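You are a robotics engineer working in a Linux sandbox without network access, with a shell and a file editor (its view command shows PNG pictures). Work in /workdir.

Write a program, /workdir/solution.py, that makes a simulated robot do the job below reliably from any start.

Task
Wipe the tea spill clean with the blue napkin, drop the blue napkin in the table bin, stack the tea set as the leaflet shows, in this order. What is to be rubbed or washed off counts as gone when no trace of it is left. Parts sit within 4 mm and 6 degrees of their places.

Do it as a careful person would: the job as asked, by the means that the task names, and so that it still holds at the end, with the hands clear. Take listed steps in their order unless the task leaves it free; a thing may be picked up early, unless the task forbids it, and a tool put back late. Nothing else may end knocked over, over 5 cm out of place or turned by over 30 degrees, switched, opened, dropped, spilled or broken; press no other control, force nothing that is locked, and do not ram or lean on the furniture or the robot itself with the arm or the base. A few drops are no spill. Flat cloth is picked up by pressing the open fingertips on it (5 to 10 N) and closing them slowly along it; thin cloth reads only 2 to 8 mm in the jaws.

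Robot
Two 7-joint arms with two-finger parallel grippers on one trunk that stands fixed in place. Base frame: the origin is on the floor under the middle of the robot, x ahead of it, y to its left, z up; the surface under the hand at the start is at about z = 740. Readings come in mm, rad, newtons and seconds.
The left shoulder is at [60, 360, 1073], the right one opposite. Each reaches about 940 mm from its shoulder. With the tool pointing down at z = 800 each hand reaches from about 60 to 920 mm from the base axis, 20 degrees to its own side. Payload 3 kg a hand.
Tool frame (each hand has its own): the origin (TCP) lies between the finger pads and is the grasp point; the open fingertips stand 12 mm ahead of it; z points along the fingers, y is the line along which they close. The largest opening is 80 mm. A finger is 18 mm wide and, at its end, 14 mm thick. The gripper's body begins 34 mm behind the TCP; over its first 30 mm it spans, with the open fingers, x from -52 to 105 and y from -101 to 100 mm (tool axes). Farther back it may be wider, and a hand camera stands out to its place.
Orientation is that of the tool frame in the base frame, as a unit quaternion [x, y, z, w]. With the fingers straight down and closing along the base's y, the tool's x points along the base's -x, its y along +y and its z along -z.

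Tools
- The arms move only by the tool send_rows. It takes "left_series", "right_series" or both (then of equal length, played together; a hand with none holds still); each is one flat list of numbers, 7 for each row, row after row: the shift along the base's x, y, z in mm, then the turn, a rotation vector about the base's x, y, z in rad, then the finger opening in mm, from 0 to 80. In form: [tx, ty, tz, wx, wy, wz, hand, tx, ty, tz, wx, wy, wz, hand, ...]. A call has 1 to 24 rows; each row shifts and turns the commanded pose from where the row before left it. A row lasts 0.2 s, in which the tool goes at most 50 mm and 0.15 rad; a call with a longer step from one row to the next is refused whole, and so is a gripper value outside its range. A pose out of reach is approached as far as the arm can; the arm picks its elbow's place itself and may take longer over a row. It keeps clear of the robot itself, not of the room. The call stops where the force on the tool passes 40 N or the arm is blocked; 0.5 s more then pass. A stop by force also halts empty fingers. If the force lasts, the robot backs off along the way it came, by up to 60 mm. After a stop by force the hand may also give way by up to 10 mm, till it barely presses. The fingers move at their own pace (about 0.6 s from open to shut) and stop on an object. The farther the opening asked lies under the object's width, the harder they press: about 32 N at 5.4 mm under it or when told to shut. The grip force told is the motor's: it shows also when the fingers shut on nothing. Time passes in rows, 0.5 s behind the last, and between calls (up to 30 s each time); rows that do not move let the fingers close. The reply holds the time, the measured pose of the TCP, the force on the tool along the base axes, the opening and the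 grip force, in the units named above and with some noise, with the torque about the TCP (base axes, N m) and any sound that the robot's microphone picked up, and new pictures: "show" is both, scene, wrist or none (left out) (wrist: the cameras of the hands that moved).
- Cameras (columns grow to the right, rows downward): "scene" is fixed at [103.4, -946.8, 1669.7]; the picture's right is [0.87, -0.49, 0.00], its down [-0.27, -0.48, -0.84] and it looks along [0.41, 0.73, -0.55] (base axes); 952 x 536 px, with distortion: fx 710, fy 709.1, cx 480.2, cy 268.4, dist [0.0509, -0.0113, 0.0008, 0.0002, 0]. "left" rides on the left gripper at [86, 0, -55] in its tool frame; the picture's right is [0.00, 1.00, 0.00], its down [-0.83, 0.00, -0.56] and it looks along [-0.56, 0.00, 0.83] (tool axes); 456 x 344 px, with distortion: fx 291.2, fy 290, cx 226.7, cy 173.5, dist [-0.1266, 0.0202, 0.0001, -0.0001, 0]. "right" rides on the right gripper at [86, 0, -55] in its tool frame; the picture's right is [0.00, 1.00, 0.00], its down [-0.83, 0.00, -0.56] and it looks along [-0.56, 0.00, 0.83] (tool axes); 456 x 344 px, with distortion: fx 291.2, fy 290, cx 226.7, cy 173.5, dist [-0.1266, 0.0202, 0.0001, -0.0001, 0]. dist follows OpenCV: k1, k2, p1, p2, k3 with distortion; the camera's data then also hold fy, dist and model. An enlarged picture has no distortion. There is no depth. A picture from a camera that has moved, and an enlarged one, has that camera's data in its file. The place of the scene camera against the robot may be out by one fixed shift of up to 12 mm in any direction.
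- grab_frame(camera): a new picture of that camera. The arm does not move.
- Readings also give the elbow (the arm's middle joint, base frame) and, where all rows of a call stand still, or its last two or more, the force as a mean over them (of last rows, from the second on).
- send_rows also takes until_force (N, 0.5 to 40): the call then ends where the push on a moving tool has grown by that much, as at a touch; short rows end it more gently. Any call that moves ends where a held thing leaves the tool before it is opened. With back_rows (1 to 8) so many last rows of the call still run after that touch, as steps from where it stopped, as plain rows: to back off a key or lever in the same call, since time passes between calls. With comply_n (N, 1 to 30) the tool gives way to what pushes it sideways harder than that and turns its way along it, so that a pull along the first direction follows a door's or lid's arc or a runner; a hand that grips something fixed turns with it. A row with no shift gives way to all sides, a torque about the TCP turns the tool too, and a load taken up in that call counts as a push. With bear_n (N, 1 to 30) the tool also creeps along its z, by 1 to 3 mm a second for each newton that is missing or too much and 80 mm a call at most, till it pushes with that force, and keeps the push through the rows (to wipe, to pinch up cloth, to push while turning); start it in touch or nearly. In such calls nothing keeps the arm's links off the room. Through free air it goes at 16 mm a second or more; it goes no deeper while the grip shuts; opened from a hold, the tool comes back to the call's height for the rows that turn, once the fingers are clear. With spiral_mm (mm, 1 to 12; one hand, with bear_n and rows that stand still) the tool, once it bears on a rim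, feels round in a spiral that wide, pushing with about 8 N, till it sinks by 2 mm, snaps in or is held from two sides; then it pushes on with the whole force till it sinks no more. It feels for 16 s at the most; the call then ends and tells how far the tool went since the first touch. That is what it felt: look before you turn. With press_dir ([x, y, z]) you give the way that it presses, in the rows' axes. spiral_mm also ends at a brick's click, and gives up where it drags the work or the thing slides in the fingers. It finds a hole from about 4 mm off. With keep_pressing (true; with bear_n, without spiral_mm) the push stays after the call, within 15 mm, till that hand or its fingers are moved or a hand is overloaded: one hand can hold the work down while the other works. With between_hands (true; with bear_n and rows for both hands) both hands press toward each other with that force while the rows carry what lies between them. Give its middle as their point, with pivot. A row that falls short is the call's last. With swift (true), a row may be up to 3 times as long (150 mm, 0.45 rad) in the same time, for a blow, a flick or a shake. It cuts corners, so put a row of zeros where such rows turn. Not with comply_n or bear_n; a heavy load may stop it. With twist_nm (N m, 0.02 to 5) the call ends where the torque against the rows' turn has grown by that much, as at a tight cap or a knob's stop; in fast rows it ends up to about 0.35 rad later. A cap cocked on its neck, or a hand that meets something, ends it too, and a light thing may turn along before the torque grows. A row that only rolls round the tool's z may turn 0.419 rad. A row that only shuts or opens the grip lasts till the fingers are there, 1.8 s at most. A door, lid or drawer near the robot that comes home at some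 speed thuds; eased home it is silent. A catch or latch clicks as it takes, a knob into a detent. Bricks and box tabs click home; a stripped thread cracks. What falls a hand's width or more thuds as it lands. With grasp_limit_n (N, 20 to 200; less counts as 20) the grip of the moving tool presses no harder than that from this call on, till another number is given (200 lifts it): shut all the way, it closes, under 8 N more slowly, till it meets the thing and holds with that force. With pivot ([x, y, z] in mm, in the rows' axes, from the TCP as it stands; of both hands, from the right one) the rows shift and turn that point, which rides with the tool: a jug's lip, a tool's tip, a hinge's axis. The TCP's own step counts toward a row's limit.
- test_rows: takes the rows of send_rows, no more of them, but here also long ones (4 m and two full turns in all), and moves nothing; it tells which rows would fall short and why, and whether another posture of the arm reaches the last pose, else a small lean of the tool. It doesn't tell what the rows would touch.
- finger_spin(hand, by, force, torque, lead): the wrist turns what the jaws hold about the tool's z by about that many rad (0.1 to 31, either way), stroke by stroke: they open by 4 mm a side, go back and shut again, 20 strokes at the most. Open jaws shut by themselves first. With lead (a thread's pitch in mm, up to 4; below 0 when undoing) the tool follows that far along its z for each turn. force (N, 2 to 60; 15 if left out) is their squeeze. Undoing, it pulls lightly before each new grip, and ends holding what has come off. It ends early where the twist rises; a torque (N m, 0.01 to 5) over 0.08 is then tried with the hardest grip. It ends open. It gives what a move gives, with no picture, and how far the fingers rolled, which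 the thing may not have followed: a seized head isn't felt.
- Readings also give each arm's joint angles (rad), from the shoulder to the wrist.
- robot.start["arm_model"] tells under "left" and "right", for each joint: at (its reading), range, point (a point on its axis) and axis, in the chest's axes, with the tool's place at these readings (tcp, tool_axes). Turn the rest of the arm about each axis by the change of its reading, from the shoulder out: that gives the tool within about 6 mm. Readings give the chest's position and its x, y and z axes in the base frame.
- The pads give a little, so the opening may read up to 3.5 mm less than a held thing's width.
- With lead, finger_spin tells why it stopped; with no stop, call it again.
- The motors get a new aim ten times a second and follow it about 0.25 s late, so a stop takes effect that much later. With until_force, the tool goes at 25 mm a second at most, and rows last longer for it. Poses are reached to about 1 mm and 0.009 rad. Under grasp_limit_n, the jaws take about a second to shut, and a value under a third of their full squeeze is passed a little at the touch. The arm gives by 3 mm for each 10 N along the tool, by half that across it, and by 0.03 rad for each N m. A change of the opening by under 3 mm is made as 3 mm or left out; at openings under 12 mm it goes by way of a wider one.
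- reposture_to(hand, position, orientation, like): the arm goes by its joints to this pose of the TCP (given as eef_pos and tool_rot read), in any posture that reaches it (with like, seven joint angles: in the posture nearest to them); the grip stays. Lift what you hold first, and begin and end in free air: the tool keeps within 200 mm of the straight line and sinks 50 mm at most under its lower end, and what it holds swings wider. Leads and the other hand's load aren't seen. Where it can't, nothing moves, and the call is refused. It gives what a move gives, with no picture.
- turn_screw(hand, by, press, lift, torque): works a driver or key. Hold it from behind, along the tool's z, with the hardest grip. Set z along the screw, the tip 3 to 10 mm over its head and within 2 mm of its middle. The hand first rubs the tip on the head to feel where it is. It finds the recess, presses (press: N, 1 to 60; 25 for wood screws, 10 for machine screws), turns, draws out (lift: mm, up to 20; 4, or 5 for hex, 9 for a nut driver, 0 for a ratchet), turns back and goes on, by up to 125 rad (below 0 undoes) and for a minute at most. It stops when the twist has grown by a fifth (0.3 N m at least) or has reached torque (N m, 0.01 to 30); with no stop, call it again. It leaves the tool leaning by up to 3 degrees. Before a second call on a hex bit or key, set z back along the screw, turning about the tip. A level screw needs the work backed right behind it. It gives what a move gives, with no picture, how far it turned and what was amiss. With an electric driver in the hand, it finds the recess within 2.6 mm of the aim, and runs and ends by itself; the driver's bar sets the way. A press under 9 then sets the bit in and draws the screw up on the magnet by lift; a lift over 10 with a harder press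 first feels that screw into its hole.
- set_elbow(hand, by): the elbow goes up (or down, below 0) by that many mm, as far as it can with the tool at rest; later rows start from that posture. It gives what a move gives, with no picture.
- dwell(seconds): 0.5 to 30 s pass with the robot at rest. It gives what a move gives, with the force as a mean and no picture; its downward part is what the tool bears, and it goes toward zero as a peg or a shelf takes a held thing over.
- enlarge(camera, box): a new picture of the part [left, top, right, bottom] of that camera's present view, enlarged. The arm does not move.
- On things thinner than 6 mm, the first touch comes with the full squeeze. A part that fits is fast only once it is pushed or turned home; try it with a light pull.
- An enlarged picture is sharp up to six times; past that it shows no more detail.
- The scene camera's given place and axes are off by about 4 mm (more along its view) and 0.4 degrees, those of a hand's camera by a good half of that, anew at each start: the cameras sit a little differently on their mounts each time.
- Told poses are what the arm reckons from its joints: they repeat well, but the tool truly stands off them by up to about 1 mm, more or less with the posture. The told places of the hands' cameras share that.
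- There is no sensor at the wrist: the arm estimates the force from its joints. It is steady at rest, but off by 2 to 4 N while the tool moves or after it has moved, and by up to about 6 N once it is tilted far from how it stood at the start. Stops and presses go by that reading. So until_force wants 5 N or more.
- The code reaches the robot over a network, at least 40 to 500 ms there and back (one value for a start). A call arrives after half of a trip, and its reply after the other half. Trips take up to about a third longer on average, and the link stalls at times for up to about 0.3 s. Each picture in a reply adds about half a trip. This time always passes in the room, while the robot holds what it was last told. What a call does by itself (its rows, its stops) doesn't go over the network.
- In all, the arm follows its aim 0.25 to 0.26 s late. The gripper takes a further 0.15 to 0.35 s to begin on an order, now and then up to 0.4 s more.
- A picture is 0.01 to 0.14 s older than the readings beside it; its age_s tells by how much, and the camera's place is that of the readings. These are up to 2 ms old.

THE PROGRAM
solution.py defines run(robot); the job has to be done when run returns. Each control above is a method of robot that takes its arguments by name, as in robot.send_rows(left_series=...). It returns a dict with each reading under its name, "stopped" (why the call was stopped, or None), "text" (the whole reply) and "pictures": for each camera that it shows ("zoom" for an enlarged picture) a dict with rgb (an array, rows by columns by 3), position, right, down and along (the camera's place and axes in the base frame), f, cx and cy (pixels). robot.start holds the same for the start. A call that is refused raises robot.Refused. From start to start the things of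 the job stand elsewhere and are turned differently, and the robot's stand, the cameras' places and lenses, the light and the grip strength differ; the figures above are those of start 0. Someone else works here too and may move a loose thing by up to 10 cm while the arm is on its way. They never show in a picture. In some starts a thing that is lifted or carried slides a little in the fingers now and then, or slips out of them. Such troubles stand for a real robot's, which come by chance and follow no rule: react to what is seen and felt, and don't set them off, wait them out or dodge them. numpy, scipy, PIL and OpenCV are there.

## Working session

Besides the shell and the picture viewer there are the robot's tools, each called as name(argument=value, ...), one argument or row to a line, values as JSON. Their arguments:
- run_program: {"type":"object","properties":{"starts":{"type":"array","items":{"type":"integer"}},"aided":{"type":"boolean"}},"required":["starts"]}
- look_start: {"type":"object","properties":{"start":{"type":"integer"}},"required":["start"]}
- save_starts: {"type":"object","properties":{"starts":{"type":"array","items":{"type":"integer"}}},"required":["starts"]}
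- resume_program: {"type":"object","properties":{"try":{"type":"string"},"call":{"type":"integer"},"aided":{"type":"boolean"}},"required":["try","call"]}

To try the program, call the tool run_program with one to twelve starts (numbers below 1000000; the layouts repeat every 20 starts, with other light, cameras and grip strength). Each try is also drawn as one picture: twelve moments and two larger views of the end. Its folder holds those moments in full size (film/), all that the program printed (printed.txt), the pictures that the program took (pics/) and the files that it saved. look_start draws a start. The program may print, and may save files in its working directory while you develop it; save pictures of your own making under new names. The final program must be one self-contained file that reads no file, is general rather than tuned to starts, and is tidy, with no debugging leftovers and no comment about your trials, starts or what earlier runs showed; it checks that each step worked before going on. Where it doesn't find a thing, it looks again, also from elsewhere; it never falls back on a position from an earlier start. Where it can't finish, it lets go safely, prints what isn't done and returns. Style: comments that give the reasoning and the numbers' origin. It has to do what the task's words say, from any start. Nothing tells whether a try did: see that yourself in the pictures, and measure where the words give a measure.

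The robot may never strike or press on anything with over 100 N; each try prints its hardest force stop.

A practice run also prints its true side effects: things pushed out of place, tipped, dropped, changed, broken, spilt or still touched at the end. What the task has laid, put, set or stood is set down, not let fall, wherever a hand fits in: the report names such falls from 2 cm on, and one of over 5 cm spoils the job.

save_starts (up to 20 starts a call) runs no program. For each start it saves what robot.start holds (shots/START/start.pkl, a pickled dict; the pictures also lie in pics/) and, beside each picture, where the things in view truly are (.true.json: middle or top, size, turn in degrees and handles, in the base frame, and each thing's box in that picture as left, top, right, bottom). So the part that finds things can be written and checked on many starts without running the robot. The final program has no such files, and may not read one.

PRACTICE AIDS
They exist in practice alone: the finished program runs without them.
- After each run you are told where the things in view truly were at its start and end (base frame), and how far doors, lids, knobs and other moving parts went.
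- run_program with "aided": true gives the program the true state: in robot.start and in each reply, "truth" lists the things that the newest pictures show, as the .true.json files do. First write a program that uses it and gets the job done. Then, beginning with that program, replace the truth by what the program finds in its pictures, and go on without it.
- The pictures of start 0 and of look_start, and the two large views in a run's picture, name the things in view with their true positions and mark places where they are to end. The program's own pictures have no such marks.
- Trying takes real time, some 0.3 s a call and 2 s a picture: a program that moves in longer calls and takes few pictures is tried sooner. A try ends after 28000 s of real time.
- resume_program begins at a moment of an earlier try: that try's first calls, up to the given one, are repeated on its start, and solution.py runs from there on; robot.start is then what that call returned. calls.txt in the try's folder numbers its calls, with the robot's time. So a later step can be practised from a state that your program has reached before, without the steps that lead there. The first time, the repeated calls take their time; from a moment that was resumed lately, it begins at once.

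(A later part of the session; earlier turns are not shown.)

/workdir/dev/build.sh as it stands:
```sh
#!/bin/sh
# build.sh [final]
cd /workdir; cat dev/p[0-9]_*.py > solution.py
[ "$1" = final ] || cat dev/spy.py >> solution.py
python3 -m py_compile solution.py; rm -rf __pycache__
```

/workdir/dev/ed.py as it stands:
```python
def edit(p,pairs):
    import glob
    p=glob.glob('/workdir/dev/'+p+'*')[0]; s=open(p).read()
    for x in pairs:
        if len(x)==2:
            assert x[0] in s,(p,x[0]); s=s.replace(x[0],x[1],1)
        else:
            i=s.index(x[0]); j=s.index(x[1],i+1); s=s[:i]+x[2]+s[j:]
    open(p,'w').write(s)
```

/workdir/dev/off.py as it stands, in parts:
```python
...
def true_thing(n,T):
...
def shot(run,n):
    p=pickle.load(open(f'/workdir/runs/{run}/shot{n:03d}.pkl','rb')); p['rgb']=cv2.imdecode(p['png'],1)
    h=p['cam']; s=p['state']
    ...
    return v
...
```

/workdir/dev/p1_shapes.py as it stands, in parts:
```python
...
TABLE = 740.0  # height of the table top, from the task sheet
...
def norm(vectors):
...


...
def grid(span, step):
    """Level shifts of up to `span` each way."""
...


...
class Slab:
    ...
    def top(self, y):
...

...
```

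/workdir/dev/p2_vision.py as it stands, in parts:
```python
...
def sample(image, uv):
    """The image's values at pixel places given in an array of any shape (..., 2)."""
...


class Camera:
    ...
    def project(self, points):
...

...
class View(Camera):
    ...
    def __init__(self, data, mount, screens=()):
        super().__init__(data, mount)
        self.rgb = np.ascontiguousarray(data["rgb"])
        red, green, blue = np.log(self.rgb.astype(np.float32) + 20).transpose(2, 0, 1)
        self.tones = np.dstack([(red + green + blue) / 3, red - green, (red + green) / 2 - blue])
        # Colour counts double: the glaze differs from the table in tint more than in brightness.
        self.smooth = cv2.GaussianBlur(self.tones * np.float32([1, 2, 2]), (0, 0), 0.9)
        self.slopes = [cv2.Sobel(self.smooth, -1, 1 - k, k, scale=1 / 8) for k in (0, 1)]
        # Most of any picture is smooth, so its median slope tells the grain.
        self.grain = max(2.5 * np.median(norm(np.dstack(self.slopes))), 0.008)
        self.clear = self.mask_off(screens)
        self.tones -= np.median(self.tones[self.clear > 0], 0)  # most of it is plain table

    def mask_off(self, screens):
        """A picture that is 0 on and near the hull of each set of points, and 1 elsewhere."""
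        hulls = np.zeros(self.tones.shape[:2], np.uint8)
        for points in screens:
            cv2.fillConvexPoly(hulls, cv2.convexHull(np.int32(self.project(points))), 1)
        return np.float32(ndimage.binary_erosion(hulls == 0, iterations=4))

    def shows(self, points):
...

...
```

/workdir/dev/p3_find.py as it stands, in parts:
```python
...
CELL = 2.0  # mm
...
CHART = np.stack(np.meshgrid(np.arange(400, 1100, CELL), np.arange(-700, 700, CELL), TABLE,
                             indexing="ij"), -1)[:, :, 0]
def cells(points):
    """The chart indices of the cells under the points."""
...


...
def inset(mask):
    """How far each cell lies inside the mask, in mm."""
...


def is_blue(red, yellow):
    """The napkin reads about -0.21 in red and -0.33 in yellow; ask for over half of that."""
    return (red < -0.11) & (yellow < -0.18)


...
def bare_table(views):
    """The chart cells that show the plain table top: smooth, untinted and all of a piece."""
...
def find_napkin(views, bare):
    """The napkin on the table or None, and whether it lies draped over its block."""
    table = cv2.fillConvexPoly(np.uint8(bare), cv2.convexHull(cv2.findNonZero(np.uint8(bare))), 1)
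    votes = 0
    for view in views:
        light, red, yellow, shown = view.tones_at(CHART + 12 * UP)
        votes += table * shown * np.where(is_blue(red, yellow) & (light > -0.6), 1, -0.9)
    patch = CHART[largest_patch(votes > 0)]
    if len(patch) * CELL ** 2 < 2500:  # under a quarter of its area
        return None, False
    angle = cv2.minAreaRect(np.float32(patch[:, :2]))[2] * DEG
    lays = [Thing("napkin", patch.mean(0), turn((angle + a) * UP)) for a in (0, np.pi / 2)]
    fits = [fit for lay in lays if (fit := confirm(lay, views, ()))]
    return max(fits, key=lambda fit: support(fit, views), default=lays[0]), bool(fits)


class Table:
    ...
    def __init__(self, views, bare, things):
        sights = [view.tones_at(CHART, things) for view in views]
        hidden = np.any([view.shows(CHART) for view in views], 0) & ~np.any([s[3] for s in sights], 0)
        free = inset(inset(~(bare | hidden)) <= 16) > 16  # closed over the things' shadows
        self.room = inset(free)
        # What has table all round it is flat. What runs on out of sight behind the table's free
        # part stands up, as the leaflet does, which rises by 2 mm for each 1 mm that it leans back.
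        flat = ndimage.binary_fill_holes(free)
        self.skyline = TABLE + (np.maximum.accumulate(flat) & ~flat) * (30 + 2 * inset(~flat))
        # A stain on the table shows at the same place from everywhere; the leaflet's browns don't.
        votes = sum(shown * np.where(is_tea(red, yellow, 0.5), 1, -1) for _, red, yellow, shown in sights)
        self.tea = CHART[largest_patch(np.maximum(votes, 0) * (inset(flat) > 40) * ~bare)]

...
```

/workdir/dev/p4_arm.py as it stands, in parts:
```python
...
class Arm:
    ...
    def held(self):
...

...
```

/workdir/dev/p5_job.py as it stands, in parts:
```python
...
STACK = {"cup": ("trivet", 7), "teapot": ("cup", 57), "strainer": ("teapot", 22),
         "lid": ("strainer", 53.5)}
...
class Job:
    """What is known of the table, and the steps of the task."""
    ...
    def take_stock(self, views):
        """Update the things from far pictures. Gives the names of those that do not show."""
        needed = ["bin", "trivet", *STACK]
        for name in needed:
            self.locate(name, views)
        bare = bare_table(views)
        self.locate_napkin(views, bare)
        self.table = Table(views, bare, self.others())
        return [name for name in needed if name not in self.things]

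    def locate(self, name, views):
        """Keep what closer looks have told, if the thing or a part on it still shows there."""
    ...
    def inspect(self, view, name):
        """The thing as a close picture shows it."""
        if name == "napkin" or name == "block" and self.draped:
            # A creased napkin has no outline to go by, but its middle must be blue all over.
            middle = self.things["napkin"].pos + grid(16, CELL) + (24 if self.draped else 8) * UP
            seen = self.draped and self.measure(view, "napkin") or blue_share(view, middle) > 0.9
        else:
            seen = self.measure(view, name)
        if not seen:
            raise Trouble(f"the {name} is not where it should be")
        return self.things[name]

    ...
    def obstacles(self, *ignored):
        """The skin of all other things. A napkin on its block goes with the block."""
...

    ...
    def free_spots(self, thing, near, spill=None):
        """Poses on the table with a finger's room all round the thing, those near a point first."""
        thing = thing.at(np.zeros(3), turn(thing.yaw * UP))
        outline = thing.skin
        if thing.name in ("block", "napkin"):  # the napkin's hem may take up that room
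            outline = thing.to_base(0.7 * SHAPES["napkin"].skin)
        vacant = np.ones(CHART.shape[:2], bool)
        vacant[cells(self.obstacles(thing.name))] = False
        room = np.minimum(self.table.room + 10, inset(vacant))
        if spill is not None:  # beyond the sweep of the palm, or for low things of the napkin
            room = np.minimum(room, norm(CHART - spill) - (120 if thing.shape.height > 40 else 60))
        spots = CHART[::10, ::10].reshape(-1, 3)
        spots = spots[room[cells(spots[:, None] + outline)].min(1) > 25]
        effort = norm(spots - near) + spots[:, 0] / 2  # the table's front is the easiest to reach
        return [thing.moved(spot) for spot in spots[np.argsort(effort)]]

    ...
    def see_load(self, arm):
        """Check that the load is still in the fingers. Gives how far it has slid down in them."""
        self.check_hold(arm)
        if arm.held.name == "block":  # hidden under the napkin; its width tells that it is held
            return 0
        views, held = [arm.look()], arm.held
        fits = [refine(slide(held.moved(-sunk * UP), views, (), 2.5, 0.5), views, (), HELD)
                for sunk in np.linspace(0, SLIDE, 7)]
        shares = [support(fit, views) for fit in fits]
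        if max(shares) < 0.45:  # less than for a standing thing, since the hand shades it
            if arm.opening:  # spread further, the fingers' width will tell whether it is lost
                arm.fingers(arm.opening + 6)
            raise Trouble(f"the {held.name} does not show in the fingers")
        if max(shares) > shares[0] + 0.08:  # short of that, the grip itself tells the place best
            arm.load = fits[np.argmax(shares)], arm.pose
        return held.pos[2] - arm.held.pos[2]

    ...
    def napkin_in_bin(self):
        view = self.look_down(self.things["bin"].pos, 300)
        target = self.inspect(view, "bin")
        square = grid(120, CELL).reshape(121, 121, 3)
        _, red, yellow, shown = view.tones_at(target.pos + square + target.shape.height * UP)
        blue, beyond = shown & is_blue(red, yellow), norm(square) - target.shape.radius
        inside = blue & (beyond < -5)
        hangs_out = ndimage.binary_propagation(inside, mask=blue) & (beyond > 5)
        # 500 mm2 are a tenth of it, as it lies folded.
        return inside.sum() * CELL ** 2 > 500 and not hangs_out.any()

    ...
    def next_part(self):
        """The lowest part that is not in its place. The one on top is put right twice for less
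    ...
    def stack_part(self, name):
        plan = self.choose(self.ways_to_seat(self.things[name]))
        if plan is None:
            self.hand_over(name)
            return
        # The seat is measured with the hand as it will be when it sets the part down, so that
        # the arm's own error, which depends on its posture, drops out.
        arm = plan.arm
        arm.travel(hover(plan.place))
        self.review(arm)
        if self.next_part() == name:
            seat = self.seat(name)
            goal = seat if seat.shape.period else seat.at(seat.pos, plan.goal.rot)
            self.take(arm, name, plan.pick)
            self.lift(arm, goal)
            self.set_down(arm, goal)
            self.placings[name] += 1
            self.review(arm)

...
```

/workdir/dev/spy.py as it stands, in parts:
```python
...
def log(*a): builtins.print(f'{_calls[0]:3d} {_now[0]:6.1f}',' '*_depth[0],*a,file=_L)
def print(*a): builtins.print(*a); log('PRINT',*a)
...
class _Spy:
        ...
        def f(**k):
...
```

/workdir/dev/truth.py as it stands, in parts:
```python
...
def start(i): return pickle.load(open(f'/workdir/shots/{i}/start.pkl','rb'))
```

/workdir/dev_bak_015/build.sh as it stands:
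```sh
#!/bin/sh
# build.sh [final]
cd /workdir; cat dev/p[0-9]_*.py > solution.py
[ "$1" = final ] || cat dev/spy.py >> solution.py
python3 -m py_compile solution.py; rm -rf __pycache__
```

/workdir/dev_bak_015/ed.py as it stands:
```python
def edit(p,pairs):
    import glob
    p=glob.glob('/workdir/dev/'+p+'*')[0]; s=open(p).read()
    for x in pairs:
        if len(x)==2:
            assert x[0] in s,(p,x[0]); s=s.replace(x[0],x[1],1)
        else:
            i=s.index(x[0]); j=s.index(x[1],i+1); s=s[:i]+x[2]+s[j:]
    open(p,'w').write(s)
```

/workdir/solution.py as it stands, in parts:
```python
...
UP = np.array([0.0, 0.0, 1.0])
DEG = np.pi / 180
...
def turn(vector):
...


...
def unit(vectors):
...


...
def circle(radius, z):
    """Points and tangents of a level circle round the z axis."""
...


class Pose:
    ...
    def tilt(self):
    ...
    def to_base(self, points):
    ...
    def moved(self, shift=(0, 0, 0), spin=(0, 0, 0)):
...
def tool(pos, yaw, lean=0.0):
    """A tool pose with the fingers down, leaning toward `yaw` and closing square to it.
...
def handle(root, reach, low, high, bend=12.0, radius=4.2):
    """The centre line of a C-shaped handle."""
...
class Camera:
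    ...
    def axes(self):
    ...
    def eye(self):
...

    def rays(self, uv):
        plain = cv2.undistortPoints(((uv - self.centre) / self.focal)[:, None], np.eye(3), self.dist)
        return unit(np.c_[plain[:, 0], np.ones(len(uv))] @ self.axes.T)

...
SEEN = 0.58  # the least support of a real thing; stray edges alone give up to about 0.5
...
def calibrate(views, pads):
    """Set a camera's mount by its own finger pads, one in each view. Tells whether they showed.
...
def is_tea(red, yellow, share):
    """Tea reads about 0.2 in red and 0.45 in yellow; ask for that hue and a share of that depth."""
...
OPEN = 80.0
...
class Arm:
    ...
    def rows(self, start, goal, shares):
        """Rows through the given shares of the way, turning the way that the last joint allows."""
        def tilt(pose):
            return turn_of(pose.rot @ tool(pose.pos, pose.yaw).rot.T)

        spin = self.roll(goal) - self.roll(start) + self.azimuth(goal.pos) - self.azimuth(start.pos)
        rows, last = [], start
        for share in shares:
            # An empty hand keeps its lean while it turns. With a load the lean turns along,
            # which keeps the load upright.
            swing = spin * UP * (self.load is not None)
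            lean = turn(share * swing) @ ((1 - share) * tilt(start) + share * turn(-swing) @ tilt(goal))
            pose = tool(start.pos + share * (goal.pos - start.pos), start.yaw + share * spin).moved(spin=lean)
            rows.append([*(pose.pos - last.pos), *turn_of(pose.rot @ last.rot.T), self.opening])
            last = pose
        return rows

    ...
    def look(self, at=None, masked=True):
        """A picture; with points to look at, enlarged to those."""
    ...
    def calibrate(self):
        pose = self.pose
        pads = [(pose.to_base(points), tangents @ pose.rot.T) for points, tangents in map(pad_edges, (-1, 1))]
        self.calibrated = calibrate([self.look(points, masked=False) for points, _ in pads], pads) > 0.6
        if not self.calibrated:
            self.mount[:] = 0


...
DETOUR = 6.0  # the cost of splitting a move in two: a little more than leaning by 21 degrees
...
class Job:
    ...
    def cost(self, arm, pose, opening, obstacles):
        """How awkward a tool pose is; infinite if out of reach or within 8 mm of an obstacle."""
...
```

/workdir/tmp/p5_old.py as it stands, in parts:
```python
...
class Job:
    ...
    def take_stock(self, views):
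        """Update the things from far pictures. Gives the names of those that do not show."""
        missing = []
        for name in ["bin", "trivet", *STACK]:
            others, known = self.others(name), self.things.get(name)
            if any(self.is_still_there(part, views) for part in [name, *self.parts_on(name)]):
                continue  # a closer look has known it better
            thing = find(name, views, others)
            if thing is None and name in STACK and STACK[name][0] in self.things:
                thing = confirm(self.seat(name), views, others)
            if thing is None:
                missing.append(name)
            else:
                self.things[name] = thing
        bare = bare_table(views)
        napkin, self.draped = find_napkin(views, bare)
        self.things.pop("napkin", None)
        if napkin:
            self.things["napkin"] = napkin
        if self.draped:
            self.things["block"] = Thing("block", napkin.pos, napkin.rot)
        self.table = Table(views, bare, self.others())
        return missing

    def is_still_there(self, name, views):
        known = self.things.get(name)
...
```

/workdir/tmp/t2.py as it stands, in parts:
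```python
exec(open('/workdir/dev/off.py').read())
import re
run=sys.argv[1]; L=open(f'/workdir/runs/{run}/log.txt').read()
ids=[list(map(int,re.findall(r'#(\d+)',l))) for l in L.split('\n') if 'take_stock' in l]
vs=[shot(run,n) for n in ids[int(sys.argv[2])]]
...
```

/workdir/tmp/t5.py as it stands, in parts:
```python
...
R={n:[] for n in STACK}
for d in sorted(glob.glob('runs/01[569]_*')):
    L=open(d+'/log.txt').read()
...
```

View /workdir/tmp/a.png

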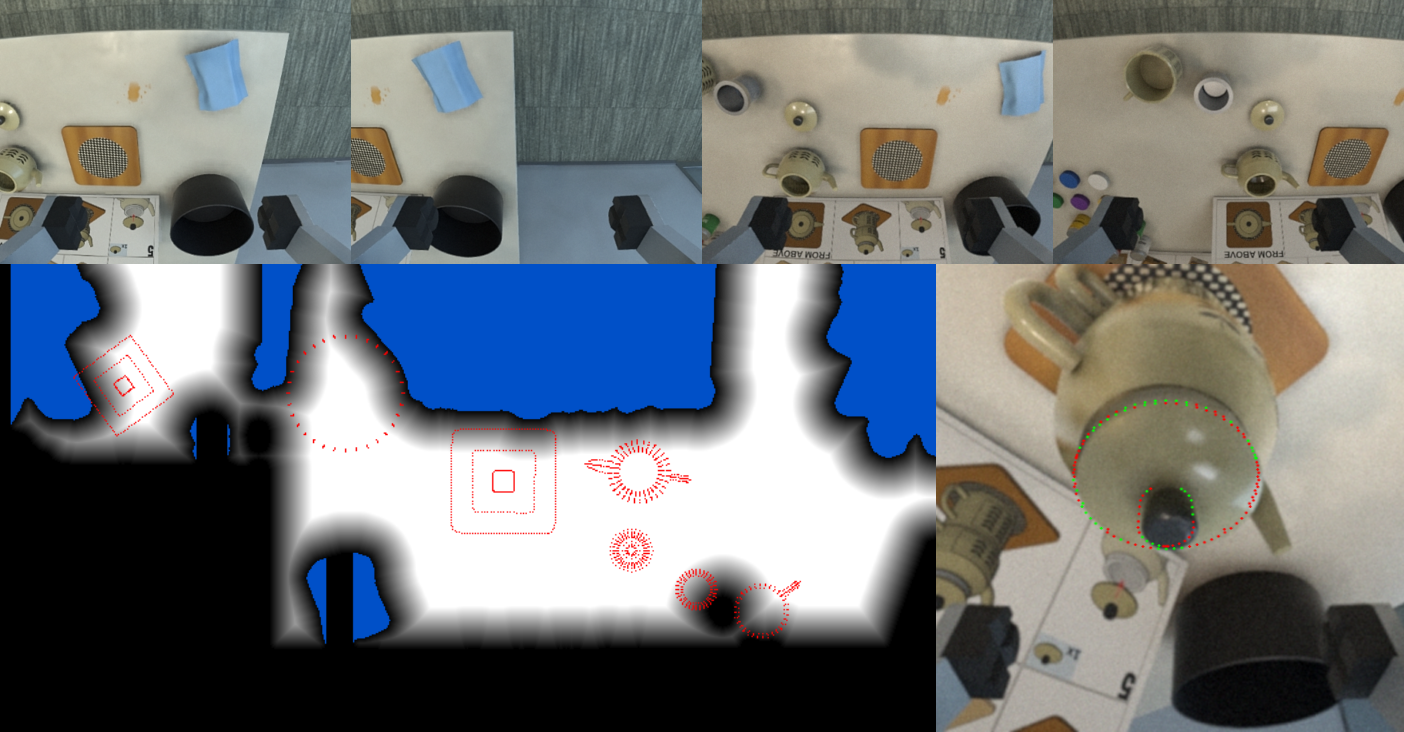

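```bash
cd /workdir && cat > tmp/e1.py <<'E'
exec(open('dev/ed.py').read())
edit('p2',[
('''        self.tones -= np.median(self.tones[self.clear > 0], 0)  # most of it is plain table
''','''        self.tones -= np.median(self.tones[self.clear > 0], 0)

    def balance(self, ground):
        """Count the tones from that of these points, most of which are plain table top."""
        ground = ground[self.shows(ground)]
        if len(ground) > 1000:
            self.tones -= np.median(sample(self.tones, self.project(ground)), 0)
''')])
edit('p3',[
('''def is_blue(''','''def spanned(mask):
    """The cells within the convex hull of a mask."""
    mask = np.uint8(mask)
    return cv2.fillConvexPoly(mask, cv2.convexHull(cv2.findNonZero(mask)), 1) > 0


def covered(points):
    """The cells that have a point over them."""
    mask = np.zeros(CHART.shape[:2], bool)
    mask[cells(points)] = True
    return mask


def is_blue('''),
('''    table = cv2.fillConvexPoly(np.uint8(bare), cv2.convexHull(cv2.findNonZero(np.uint8(bare))), 1)
    votes = 0
''','''    table, votes = spanned(bare), 0
'''),
('''        self.skyline = TABLE + (np.maximum.accumulate(flat) & ~flat) * (30 + 2 * inset(~flat))
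''','''        behind = np.maximum.accumulate(flat) & ~flat
        upright = ndimage.binary_propagation(behind & covered(CHART[-1]), mask=behind)
        self.skyline = TABLE + upright * (30 + 2 * inset(~flat))
'''),
('''        self.room = inset(free)
''','''        self.ground, self.room = CHART[bare], inset(free)
'''),
])
edit('p5',[
('''        bare = bare_table(views)
''','''        missing = [name for name in needed if name not in self.things]
        if len(missing) > 3:
            return missing
        for view in views:  # between the things there is surely table
            view.balance(CHART[spanned(covered(self.obstacles()))])
        bare = bare_table(views)
'''),
('''        return [name for name in needed if name not in self.things]

''','''        return missing

'''),
('''            # A creased napkin has no outline''','''            view.balance(self.table.ground)
            # A creased napkin has no outline'''),
('''        square = grid(120, CELL)''','''        view.balance(self.table.ground)
        square = grid(120, CELL)'''),
('''        vacant = np.ones(CHART.shape[:2], bool)
        vacant[cells(self.obstacles(thing.name))] = False
        room = np.minimum(self.table.room + 10, inset(vacant))
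''','''        room = np.minimum(self.table.room + 10, inset(~covered(self.obstacles(thing.name))))
'''),
('''        if max(shares) > shares[0] + 0.08:''','''        return held.pos[2]''',
'''        if max(shares) > shares[0] + 0.08:  # more than the grain of a picture makes
            arm.load = fits[np.argmax(shares)], arm.pose
        elif held.shape.radius > 35:  # narrower things are centred better than a picture tells
            arm.load = fits[0], arm.pose
'''),
('''        if self.next_part() == name:
''','''        if self.next_part() not in list(STACK)[:list(STACK).index(name)]:  # all under it is right
'''),
])
E
python3 tmp/e1.py && dev/build.sh && cat > tmp/t6.py <<'E'
exec(open('/workdir/dev/off.py').read())
import re
ims=[]
for d in sorted(glob.glob('runs/01[569]_*'))+['runs/019_start22:2']:
    d,_,k=d.partition(':'); L=open(d+'/log.txt').read()
    ids=[list(map(int,re.findall(r'#(\d+)',l))) for l in L.split('\n') if 'take_stock' in l][int(k or 0)]
    vs=[shot(d[5:],n) for n in ids]; th=shot(d[5:],ids[-1]+1).things; th={n:t for n,t in th.items() if n in['bin','trivet',*STACK]}
    j=Job(FakeRobot); j.things=th; j.locate=lambda *a:None; j.take_stock(vs)
    t=true_thing('napkin',vs[0].truth); print(d[5:].replace('start',''),j.draped,round(norm((j.things['napkin'].pos-t.pos)[:2])),len(j.table.tea),end=' | ')
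    room=cv2.cvtColor(np.uint8((j.table.room>0)*140),cv2.COLOR_GRAY2BGR); room[cells(j.table.ground)]=255; room[j.table.skyline>740]=(200,80,0); room[cells(j.obstacles())]=(0,0,255)
    ims.append(cv2.copyMakeBorder(cv2.resize(room[::-1,::-1],(238,119),interpolation=cv2.INTER_AREA),1,1,1,1,cv2.BORDER_CONSTANT,value=(0,255,0)))
ims=ims[1:]
cv2.imwrite('tmp/a.png',np.vstack([np.hstack(ims[i:i+6]) for i in range(0,36,6)]))
E
python3 tmp/t6.py
```

```text
015_10 True 2 114 | 015_11 True 3 111 | 015_12 True 1 0 | 015_13 True 2 0 | 015_14 True 2 17 | 015_15 True 1 127 | 015_16 True 2 112 | 015_17 True 1 0 | 015_18 True 1 126 | 015_19 True 0 120 | 015_8 True 1 0 | 015_9 True 1 110 | 016_0 True 2 120 | 016_1 True 1 124 | 016_11 True 2 109 | 016_13 True 2 0 | 016_14 True 2 19 | 016_16 True 2 114 | 016_19 True 1 124 | 016_2 True 0 0 | 016_3 True 2 0 | 016_4 True 1 122 | 016_5 True 0 119 | 016_8 True 1 0 | 019_22 True 1 0 | 019_26 True 1 113 | 019_27 True 1 118 | 019_28 True 1 0 | 019_29 True 2 105 | 019_30 True 1 120 | 019_32 True 2 0 | 019_33 True 1 0 | 019_34 True 1 19 | 019_35 True 1 131 | 019_37 True 1 0 | 019_38 True 1 122 | 019_22 False 1 135 | 
```

View /workdir/tmp/a.png

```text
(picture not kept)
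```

```bash
cd /workdir && awk 'length>100 {print FILENAME":"FNR": "$0}' dev/p[1-5]_*.py | sed 's/dev\///; s/_[a-z]*\.py//'
```

```text
p1:65:     return np.array([(x, y, 0.0) for x, y in product(np.arange(-span, span + 0.01, step), repeat=2)])
p1:137:         self.marks = [circle(*self.profile[-1]), circle(*((mouth, self.height) if mouth else widest))]
p1:223:                      [handle(47, 74, 20.8, 55.3), [(-47, 32, 9), (-63.5, 39, 8), (-77.3, 68, 4.7)]]),
p2:44:         plain = cv2.undistortPoints(((uv - self.centre) / self.focal)[:, None], np.eye(3), self.dist)
p2:163:     return max((thing.moved(spin=a * thing.rot[:, 2]) for a in np.arange(-span, span, step)), key=score)
p2:175:         gaps = np.concatenate([((view.project(body.to_base(points)) - edge) * normals).sum(1) * weight
p3:34:     rots = [turn(a * UP) for a in np.arange(0, shape.period if isinstance(shape, Slab) else DEG, 3 * DEG)]
p3:119:         plain = shown & (norm(np.dstack(np.gradient(light))) < 0.025) & (np.hypot(red, yellow) < 0.12)
p3:145:         hidden = np.any([view.shows(CHART) for view in views], 0) & ~np.any([s[3] for s in sights], 0)
p3:155:         votes = sum(shown * np.where(is_tea(red, yellow, 0.5), 1, -1) for _, red, yellow, shown in sights)
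p4:43:         """The wrist lies 207 mm behind the TCP, 88 mm aside and 719 mm at most from the shoulder."""
p4:65:             lean = turn(share * swing) @ ((1 - share) * tilt(start) + share * turn(-swing) @ tilt(goal))
p4:66:             pose = tool(start.pos + share * (goal.pos - start.pos), start.yaw + share * spin).moved(spin=lean)
p4:81:         """Play rows. Tells whether a touch that was asked for ended them; other stops are trouble."""
p4:95:         length = 8 * max(norm(whole[:, :3]).max(), 330 * norm(whole[:, 3:6]).max())  # 50 mm : 0.15 rad
p4:144:         pads = [(pose.to_base(points), tangents @ pose.rot.T) for points, tangents in map(pad_edges, (-1, 1))]
p4:145:         self.calibrated = calibrate([self.look(points, masked=False) for points, _ in pads], pads) > 0.6
p5:51:         self.caught_side = 1  # the finger on which the napkin last stayed hanging, along the tool's y
p5:439:             if self.cost(arm, pose, 0, obstacles) + self.cost(arm, pose.moved(pull), OPEN, obstacles) < 4:
p5:556:         """Where a part belongs: centred, with its handle over the middle of the trivet's right side.
```

```bash
cd /workdir && cat > tmp/e1.py <<'E'
exec(open('dev/ed.py').read())
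edit('p1',[
('''    return np.array([(x, y, 0.0) for x, y in product(np.arange(-span, span + 0.01, step), repeat=2)])
''','''    steps = np.arange(-span, span + 0.01, step)
    return np.array([(x, y, 0.0) for x, y in product(steps, steps)])
'''),
('''        self.marks = [circle(*self.profile[-1]), circle(*((mouth, self.height) if mouth else widest))]
''','''        second = (mouth, self.height) if mouth else widest
        self.marks = [circle(*self.profile[-1]), circle(*second)]  # level edges to find it by
'''),
('''[handle(47, 74, 20.8, 55.3), [(-47''','''[handle(47, 74, 20.8, 55.3),
                      [(-47'''),
])
edit('p2',[
('''        plain = cv2.undistortPoints(((uv - self.centre) / self.focal)[:, None], np.eye(3), self.dist)
        return unit(np.c_[plain[:, 0], np.ones(len(uv))] @ self.axes.T)

''','''XX'''),
('''    def rays(self, uv):
XX''',''),
('''    return max((thing.moved(spin=a * thing.rot[:, 2]) for a in np.arange(-span, span, step)), key=score)
''','''    turned = [thing.moved(spin=angle * thing.rot[:, 2]) for angle in np.arange(-span, span, step)]
    return max(turned, key=score)
'''),
('''        gaps = np.concatenate([((view.project(body.to_base(points)) - edge) * normals).sum(1) * weight
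                               for view, (points, normals, edge, weight) in zip(views, matches)])
''','''        gaps = np.concatenate([
            ((view.project(body.to_base(points)) - edge) * normals).sum(1) * weight
            for view, (points, normals, edge, weight) in zip(views, matches)])
'''),
])
edit('p3',[
('''    rots = [turn(a * UP) for a in np.arange(0, shape.period if isinstance(shape, Slab) else DEG, 3 * DEG)]
''','''    angles = np.arange(0, shape.period, 3 * DEG) if isinstance(shape, Slab) else [0]
    rots = [turn(angle * UP) for angle in angles]
'''),
('''        plain = shown & (norm(np.dstack(np.gradient(light))) < 0.025) & (np.hypot(red, yellow) < 0.12)
''','''        smooth = norm(np.dstack(np.gradient(light))) < 0.025  # a soft shadow's edge is half that
        plain = shown & smooth & (np.hypot(red, yellow) < 0.12)
'''),
('''        hidden = np.any([view.shows(CHART) for view in views], 0) & ~np.any([s[3] for s in sights], 0)
''','''        in_view = np.any([view.shows(CHART) for view in views], 0)
        hidden = in_view & ~np.any([shown for *_, shown in sights], 0)
'''),
('''        votes = sum(shown * np.where(is_tea(red, yellow, 0.5), 1, -1) for _, red, yellow, shown in sights)
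''','''        votes = sum(shown * np.where(is_tea(red, yellow, 0.5), 1, -1)
                    for _, red, yellow, shown in sights)
'''),
])
edit('p4',[
('''"""The wrist lies 207 mm behind the TCP, 88 mm aside and 719 mm at most from the shoulder."""''',
 '''"""By the arm's model, the wrist lies 207 mm behind the TCP and 88 mm aside, and at most
        719 mm from the shoulder."""'''),
('''        rows, last = [], start
''','''            rows.append([*(pose.pos''','''        # An empty hand keeps its lean while it turns. With a load the lean turns along, which
        # keeps the load upright.
        swing = spin * UP * (self.load is not None)
        rows, last = [], start
        for share in shares:
            lean = (1 - share) * tilt(start) + share * turn(-swing) @ tilt(goal)
            pose = tool(start.pos + share * (goal.pos - start.pos), start.yaw + share * spin)
            pose = pose.moved(spin=turn(share * swing) @ lean)
'''),
('''"""Play rows. Tells whether a touch that was asked for ended them; other stops are trouble."""''',
 '''"""Play rows. Tells whether an expected touch ended them; any other stop is trouble."""'''),
('''        length = 8 * max(norm(whole[:, :3]).max(), 330 * norm(whole[:, 3:6]).max())  # 50 mm : 0.15 rad
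''','''        # A row may go 50 mm or turn 0.15 rad, so a radian counts as 330 mm.
        length = 8 * max(norm(whole[:, :3]).max(), 330 * norm(whole[:, 3:6]).max())
'''),
('''        pads = [(pose.to_base(points), tangents''','''        if not self.calibrated''',
'''        pads = [(pose.to_base(points), tangents @ pose.rot.T)
                for points, tangents in map(pad_edges, (-1, 1))]
        views = [self.look(points, masked=False) for points, _ in pads]
        self.calibrated = calibrate(views, pads) > SEEN
'''),
])
edit('p5',[
('''# the finger on which the napkin last stayed hanging, along the tool's y''','''# the finger (by the tool's y) that the napkin last caught on'''),
('''            if self.cost(arm, pose, 0, obstacles) + self.cost(arm, pose.moved(pull), OPEN, obstacles) < 4:
''','''            ends = (pose, 0), (pose.moved(pull), OPEN)
            if all(self.cost(arm, *end, obstacles) < DETOUR / 2 for end in ends):
'''),
('''"""Where a part belongs: centred, with its handle over the middle of the trivet's right side.''',
 '''"""Where a part belongs: centred, its handle over the middle of the trivet's right side.'''),
])
E
python3 tmp/e1.py && grep -n "\.rays(" dev/p*.py; dev/build.sh final && wc -l solution.py && cp solution.py tmp/final_v1.py
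```

```text
1536 solution.py
```

run_program(
  starts=[100,101,102,103,104,105,106,107,108,109,110,111],
)

```text
start 100: the program ran to its end; ended at 385 s after 237 calls; force stops 0; side effects: none; picture: runs/020_start100/film.png
truly, at the start (base frame, mm): blue napkin middle [645.0, 265.0, 759.0], its own corners [[590.0, 317.0, 750.0], [590.0, 212.0, 752.0], [700.0, 212.0, 751.0], [700.0, 318.0, 751.0]], 100% lying open; tea spill middle [630.0, 125.0, 740.0], turned 0.0 degrees; square trivet middle [785.0, 57.0, 743.0], turned -95.0 degrees; tea cup middle [609.0, 20.0, 773.0], turned 61.0 degrees; teapot middle [774.0, -150.0, 777.0], turned -5.0 degrees; tea strainer middle [712.0, -309.0, 771.0], turned -23.0 degrees; teapot lid middle [554.0, -153.0, 756.0], turned 137.0 degrees
truly, at the end (base frame, mm): blue napkin middle [862.0, 301.0, 752.0], its own corners [[799.0, 284.0, 754.0], [872.0, 252.0, 745.0], [924.0, 289.0, 773.0], [853.0, 355.0, 744.0]], 53% lying open; square trivet middle [785.0, 57.0, 743.0], turned -95.0 degrees; tea cup middle [784.0, 40.0, 780.0], turned -96.0 degrees; teapot middle [787.0, 59.0, 841.0], turned -96.0 degrees; tea strainer middle [785.0, 56.0, 857.0], turned 2.0 degrees; teapot lid middle [784.0, 55.0, 897.0], turned 161.0 degrees
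Done.

start 101: the program ran to its end; ended at 456 s after 242 calls; force stops 0; side effects: none; picture: runs/020_start101/film.png
truly, at the start (base frame, mm): blue napkin middle [645.0, 265.0, 759.0], its own corners [[590.0, 317.0, 750.0], [590.0, 212.0, 752.0], [700.0, 212.0, 751.0], [700.0, 318.0, 751.0]], 100% lying open; tea spill middle [630.0, 125.0, 740.0], turned 0.0 degrees; table bin top [900.0, 274.0, 744.0], turned 5.0 degrees; square trivet middle [780.0, 3.0, 743.0], turned -86.0 degrees; tea cup middle [600.0, 9.0, 773.0], turned -44.0 degrees; teapot middle [752.0, -239.0, 777.0], turned 119.0 degrees; tea strainer middle [594.0, -258.0, 771.0], turned 7.0 degrees; teapot lid middle [609.0, -140.0, 756.0], turned -31.0 degrees
truly, at the end (base frame, mm): square trivet middle [780.0, 3.0, 743.0], turned -86.0 degrees; tea cup middle [781.0, -14.0, 780.0], turned -86.0 degrees; teapot middle [781.0, 4.0, 841.0], turned -86.0 degrees; tea strainer middle [780.0, 2.0, 857.0], turned 27.0 degrees; teapot lid middle [780.0, 2.0, 897.0], turned -11.0 degrees
Done.

start 102: the program ran to its end; ended at 550 s after 287 calls; force stops 0; side effects: none; picture: runs/020_start102/film.png
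truly, at the start (base frame, mm): blue napkin middle [621.0, 52.0, 759.0], its own corners [[553.0, 87.0, 750.0], [583.0, -14.0, 752.0], [688.0, 18.0, 751.0], [658.0, 118.0, 751.0]], 100% lying open; table bin top [907.0, 181.0, 744.0], turned -7.0 degrees; square trivet middle [776.0, -53.0, 743.0], turned 179.0 degrees; tea cup middle [606.0, -80.0, 773.0], turned -53.0 degrees; teapot middle [789.0, -254.0, 777.0], turned -99.0 degrees; tea strainer middle [612.0, -343.0, 771.0], turned -14.0 degrees; teapot lid middle [669.0, -245.0, 756.0], turned -5.0 degrees
truly, at the end (base frame, mm): blue napkin middle [905.0, 189.0, 754.0], its own corners [[839.0, 186.0, 757.0], [928.0, 141.0, 751.0], [958.0, 207.0, 744.0], [889.0, 240.0, 749.0]], 48% lying open; table bin top [907.0, 181.0, 744.0], turned -7.0 degrees; square trivet middle [776.0, -53.0, 743.0], turned 179.0 degrees; tea cup middle [775.0, -70.0, 780.0], turned -91.0 degrees; teapot middle [777.0, -52.0, 841.0], turned -91.0 degrees; tea strainer middle [776.0, -54.0, 857.0], turned 0.0 degrees; teapot lid middle [775.0, -53.0, 897.0], turned 9.0 degrees
Done.

start 103: the program ran to its end; ended at 425 s after 281 calls; force stops 0; side effects: none; picture: runs/020_start103/film.png
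truly, at the start (base frame, mm): blue napkin middle [645.0, 365.0, 759.0], its own corners [[590.0, 417.0, 750.0], [590.0, 312.0, 752.0], [700.0, 312.0, 751.0], [700.0, 418.0, 751.0]], 100% lying open; square trivet middle [785.0, 119.0, 743.0], turned 98.0 degrees; tea cup middle [617.0, 214.0, 773.0], turned 170.0 degrees; teapot middle [731.0, -148.0, 777.0], turned -63.0 degrees; tea strainer middle [597.0, -85.0, 771.0], turned -103.0 degrees; teapot lid middle [616.0, 53.0, 756.0], turned 13.0 degrees
truly, at the end (base frame, mm): square trivet middle [785.0, 119.0, 743.0], turned 98.0 degrees; tea cup middle [787.0, 101.0, 780.0], turned -82.0 degrees; teapot middle [785.0, 120.0, 841.0], turned -83.0 degrees; tea strainer middle [784.0, 119.0, 857.0], turned -82.0 degrees; teapot lid middle [785.0, 120.0, 897.0], turned 20.0 degrees; napkin rest middle [645.0, 365.0, 751.0], turned -90.0 degrees
Trying to stack the tea set: the strainer is not where it should be
Done.

start 104: the program ran to its end; ended at 431 s after 266 calls; force stops 0; side effects: none; picture: runs/020_start104/film.png
truly, at the start (base frame, mm): blue napkin middle [645.0, 265.0, 759.0], its own corners [[590.0, 317.0, 750.0], [590.0, 212.0, 752.0], [700.0, 212.0, 751.0], [700.0, 318.0, 751.0]], 100% lying open; tea spill middle [630.0, 125.0, 740.0], turned 0.0 degrees; table bin top [946.0, 239.0, 744.0], turned -1.0 degrees; square trivet middle [783.0, 15.0, 743.0], turned -93.0 degrees; tea cup middle [607.0, 18.0, 773.0], turned -55.0 degrees; teapot middle [780.0, -174.0, 777.0], turned -102.0 degrees; tea strainer middle [588.0, -304.0, 771.0], turned 51.0 degrees; teapot lid middle [603.0, -133.0, 756.0], turned -36.0 degrees
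truly, at the end (base frame, mm): blue napkin middle [925.0, 253.0, 750.0], its own corners [[872.0, 216.0, 744.0], [958.0, 214.0, 744.0], [987.0, 277.0, 744.0], [887.0, 292.0, 746.0]], 57% lying open; table bin top [946.0, 239.0, 744.0], turned -1.0 degrees; square trivet middle [783.0, 15.0, 743.0], turned -93.0 degrees; tea cup middle [782.0, -2.0, 780.0], turned -93.0 degrees; teapot middle [783.0, 17.0, 841.0], turned -93.0 degrees; tea strainer middle [783.0, 15.0, 857.0], turned 64.0 degrees; teapot lid middle [783.0, 14.0, 897.0], turned -23.0 degrees
Trying to stack the tea set: the cup is not where it should be
Done.

start 105: the program ran to its end; ended at 467 s after 290 calls; force stops 0; side effects: none; picture: runs/020_start105/film.png
truly, at the start (base frame, mm): blue napkin middle [645.0, 315.0, 759.0], its own corners [[590.0, 367.0, 750.0], [590.0, 262.0, 752.0], [700.0, 262.0, 751.0], [700.0, 368.0, 751.0]], 100% lying open; tea spill middle [630.0, 175.0, 740.0], turned 0.0 degrees; square trivet middle [803.0, 68.0, 743.0], turned -81.0 degrees; tea cup middle [611.0, 121.0, 773.0], turned -11.0 degrees; teapot middle [733.0, -135.0, 777.0], turned 58.0 degrees; tea strainer middle [583.0, -243.0, 771.0], turned -44.0 degrees; teapot lid middle [581.0, -35.0, 756.0], turned -12.0 degrees
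truly, at the end (base frame, mm): blue napkin middle [915.0, 294.0, 751.0], its own corners [[878.0, 247.0, 744.0], [947.0, 254.0, 748.0], [972.0, 330.0, 763.0], [881.0, 336.0, 744.0]], 57% lying open; square trivet middle [803.0, 67.0, 743.0], turned -81.0 degrees; tea cup middle [807.0, 51.0, 780.0], turned -82.0 degrees; teapot middle [804.0, 69.0, 841.0], turned -81.0 degrees; tea strainer middle [804.0, 69.0, 857.0], turned -19.0 degrees; teapot lid middle [803.0, 69.0, 897.0], turned 11.0 degrees; napkin rest middle [645.0, 315.0, 751.0], turned -90.0 degrees
Trying to stack the tea set: the teapot is not where it should be
Done.

start 106: the program ran to its end; ended at 378 s after 241 calls; force stops 0; side effects: none; picture: runs/020_start106/film.png
truly, at the start (base frame, mm): blue napkin middle [645.0, 265.0, 759.0], its own corners [[590.0, 317.0, 750.0], [590.0, 212.0, 752.0], [700.0, 212.0, 751.0], [700.0, 318.0, 751.0]], 100% lying open; tea spill middle [630.0, 125.0, 740.0], turned 0.0 degrees; square trivet middle [782.0, 47.0, 743.0], turned -96.0 degrees; tea cup middle [597.0, 73.0, 773.0], turned -42.0 degrees; teapot middle [737.0, -183.0, 777.0], turned -93.0 degrees; tea strainer middle [598.0, -249.0, 771.0], turned -46.0 degrees; teapot lid middle [605.0, -104.0, 756.0], turned -30.0 degrees
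truly, at the end (base frame, mm): square trivet middle [782.0, 47.0, 743.0], turned -96.0 degrees; tea cup middle [780.0, 31.0, 780.0], turned -97.0 degrees; teapot middle [781.0, 49.0, 841.0], turned -96.0 degrees; tea strainer middle [782.0, 47.0, 857.0], turned -22.0 degrees; teapot lid middle [782.0, 47.0, 897.0], turned -6.0 degrees
Done.

start 107: the program ran to its end; ended at 466 s after 272 calls; force stops 0; side effects: none; picture: runs/020_start107/film.png
truly, at the start (base frame, mm): blue napkin middle [645.0, 265.0, 759.0], its own corners [[590.0, 317.0, 750.0], [590.0, 212.0, 752.0], [700.0, 212.0, 751.0], [700.0, 318.0, 751.0]], 100% lying open; tea spill middle [630.0, 125.0, 740.0], turned 0.0 degrees; table bin top [855.0, 280.0, 744.0], turned 2.0 degrees; square trivet middle [790.0, 9.0, 743.0], turned -91.0 degrees; tea cup middle [611.0, 67.0, 773.0], turned 115.0 degrees; teapot middle [754.0, -289.0, 777.0], turned 119.0 degrees; tea strainer middle [603.0, -298.0, 771.0], turned 32.0 degrees; teapot lid middle [642.0, -131.0, 756.0], turned 6.0 degrees; table bin middle [855.0, 280.0, 790.0], turned 2.0 degrees
truly, at the end (base frame, mm): blue napkin middle [587.0, 8.0, 750.0], its own corners [[563.0, -33.0, 746.0], [641.0, 3.0, 779.0], [615.0, 50.0, 748.0], [534.0, -5.0, 747.0]], 46% lying open; table bin top [855.0, 280.0, 744.0], turned 2.0 degrees; square trivet middle [790.0, 9.0, 743.0], turned -91.0 degrees; tea cup middle [789.0, -8.0, 780.0], turned -91.0 degrees; teapot middle [789.0, 11.0, 841.0], turned -91.0 degrees; tea strainer middle [790.0, 9.0, 857.0], turned 46.0 degrees; teapot lid middle [791.0, 9.0, 897.0], turned 20.0 degrees
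Trying to drop the napkin in the bin: the napkin is caught on a finger
Done.

start 108: the program ran to its end; ended at 521 s after 289 calls; force stops 0; side effects: none; picture: runs/020_start108/film.png
truly, at the start (base frame, mm): blue napkin middle [645.0, 125.0, 759.0], its own corners [[578.0, 161.0, 750.0], [607.0, 59.0, 752.0], [712.0, 89.0, 751.0], [684.0, 191.0, 751.0]], 100% lying open; table bin top [803.0, 211.0, 744.0], turned 4.0 degrees; square trivet middle [803.0, -81.0, 743.0], turned 81.0 degrees; tea cup middle [619.0, -10.0, 773.0], turned -30.0 degrees; teapot middle [797.0, -300.0, 777.0], turned -27.0 degrees; tea strainer middle [595.0, -352.0, 771.0], turned -80.0 degrees; teapot lid middle [655.0, -147.0, 756.0], turned 7.0 degrees; table bin middle [803.0, 211.0, 790.0], turned 4.0 degrees
truly, at the end (base frame, mm): blue napkin middle [799.0, 219.0, 752.0], its own corners [[735.0, 229.0, 747.0], [786.0, 172.0, 752.0], [854.0, 190.0, 745.0], [817.0, 269.0, 755.0]], 57% lying open; square trivet middle [803.0, -81.0, 743.0], turned 81.0 degrees; tea cup middle [799.0, -98.0, 780.0], turned -100.0 degrees; teapot middle [803.0, -79.0, 841.0], turned -99.0 degrees; tea strainer middle [802.0, -80.0, 857.0], turned -60.0 degrees; teapot lid middle [803.0, -80.0, 897.0], turned -2.0 degrees
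Done.

start 109: the program ran to its end; ended at 471 s after 302 calls; force stops 0; side effects: none; picture: runs/020_start109/film.png
truly, at the start (base frame, mm): blue napkin middle [645.0, 215.0, 759.0], its own corners [[590.0, 267.0, 750.0], [590.0, 162.0, 752.0], [700.0, 162.0, 751.0], [700.0, 268.0, 751.0]], 100% lying open; tea spill middle [630.0, 75.0, 740.0], turned 0.0 degrees; table bin top [921.0, 244.0, 744.0], turned 1.0 degrees; square trivet middle [775.0, 15.0, 743.0], turned 175.0 degrees; tea cup middle [607.0, 5.0, 773.0], turned -117.0 degrees; teapot middle [775.0, -300.0, 777.0], turned 74.0 degrees; tea strainer middle [598.0, -296.0, 771.0], turned 67.0 degrees; teapot lid middle [645.0, -193.0, 756.0], turned -7.0 degrees; napkin rest middle [645.0, 215.0, 751.0], turned -90.0 degrees
truly, at the end (base frame, mm): blue napkin middle [904.0, 251.0, 751.0], its own corners [[839.0, 245.0, 748.0], [911.0, 198.0, 744.0], [965.0, 264.0, 745.0], [898.0, 302.0, 744.0]], 59% lying open; square trivet middle [775.0, 15.0, 743.0], turned 175.0 degrees; tea cup middle [772.0, -2.0, 780.0], turned -95.0 degrees; teapot middle [774.0, 16.0, 841.0], turned -96.0 degrees; tea strainer middle [774.0, 16.0, 857.0], turned 91.0 degrees; teapot lid middle [773.0, 16.0, 897.0], turned 2.0 degrees
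Trying to stack the tea set: the cup is not where it should be
Trying to stack the tea set: stopped in row 7 (right hand): the held thing left the tool; the commanded pose is now the measured one
Done.

start 110: the program ran to its end; ended at 404 s after 216 calls; force stops 0; side effects: none; picture: runs/020_start110/film.png
truly, at the start (base frame, mm): blue napkin middle [645.0, 365.0, 759.0], its own corners [[590.0, 417.0, 750.0], [590.0, 312.0, 752.0], [700.0, 312.0, 751.0], [700.0, 418.0, 751.0]], 100% lying open; tea spill middle [630.0, 225.0, 740.0], turned 0.0 degrees; square trivet middle [796.0, 151.0, 743.0], turned -94.0 degrees; tea cup middle [602.0, 34.0, 773.0], turned 104.0 degrees; teapot middle [744.0, -144.0, 777.0], turned -126.0 degrees; tea strainer middle [599.0, -112.0, 771.0], turned -22.0 degrees; teapot lid middle [601.0, -214.0, 756.0], turned 173.0 degrees
truly, at the end (base frame, mm): blue napkin middle [827.0, 373.0, 750.0], its own corners [[787.0, 426.0, 744.0], [777.0, 340.0, 744.0], [882.0, 335.0, 744.0], [872.0, 406.0, 744.0]], 68% lying open; square trivet middle [796.0, 151.0, 743.0], turned -94.0 degrees; tea cup middle [794.0, 135.0, 780.0], turned -94.0 degrees; teapot middle [795.0, 152.0, 841.0], turned -94.0 degrees; tea strainer middle [796.0, 150.0, 857.0], turned 4.0 degrees; teapot lid middle [796.0, 151.0, 897.0], turned -161.0 degrees; napkin rest middle [645.0, 365.0, 751.0], turned -90.0 degrees
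Done.

start 111: the program ran to its end; ended at 447 s after 288 calls; force stops 0; side effects: none; picture: runs/020_start111/film.png
truly, at the start (base frame, mm): blue napkin middle [771.0, 269.0, 759.0], its own corners [[755.0, 343.0, 750.0], [696.0, 256.0, 752.0], [787.0, 195.0, 751.0], [846.0, 282.0, 751.0]], 100% lying open; tea spill middle [630.0, 225.0, 740.0], turned 0.0 degrees; square trivet middle [789.0, 98.0, 743.0], turned -98.0 degrees; tea cup middle [606.0, 140.0, 773.0], turned -30.0 degrees; teapot middle [778.0, -112.0, 777.0], turned 125.0 degrees; tea strainer middle [613.0, -196.0, 771.0], turned 158.0 degrees; teapot lid middle [612.0, -19.0, 756.0], turned -8.0 degrees
truly, at the end (base frame, mm): square trivet middle [789.0, 98.0, 743.0], turned -98.0 degrees; tea cup middle [787.0, 82.0, 780.0], turned -98.0 degrees; teapot middle [789.0, 99.0, 841.0], turned -98.0 degrees; tea strainer middle [788.0, 98.0, 857.0], turned 179.0 degrees; teapot lid middle [789.0, 97.0, 897.0], turned 14.0 degrees
Done.
```

```bash
cd /workdir && ls runs/020_start107/pics | grep png | tr '\n' ' '; cat > tmp/t2.py <<'E'
import cv2,glob,numpy as np
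fs=sorted(glob.glob('runs/020_start107/pics/*.png'))[14:26]
ims=[cv2.putText(cv2.resize(cv2.imread(f),(342,258)),f[-14:],(5,20),0,0.6,(0,0,255),2) for f in fs]
cv2.imwrite('tmp/a.png',np.vstack([np.hstack(ims[i:i+4]) for i in (0,4,8)]))
E
python3 tmp/t2.py
```

```text
000_left.png 000_right.png 000_scene.png 006_left.png 007_zoom.png 008_left.png 009_zoom.png 010_left.png 014_left.png 020_right.png 021_zoom.png 022_right.png 023_zoom.png 024_right.png 028_right.png 035_left.png 036_zoom.png 045_right.png 054_right.png 071_left.png 075_left.png 081_right.png 085_right.png 091_left.png 092_zoom.png 097_left.png 127_right.png 128_zoom.png 138_left.png 152_left.png 159_left.png 162_left.png 168_right.png 171_right.png 176_left.png 185_right.png 191_right.png 198_right.png 204_right.png 212_right.png 219_right.png 224_right.png 232_right.png 236_right.png 245_right.png 252_right.png 257_right.png 264_right.png 268_right.png 276_right.png 285_left.png 290_left.png 298_left.png 301_left.png 309_left.png 
```

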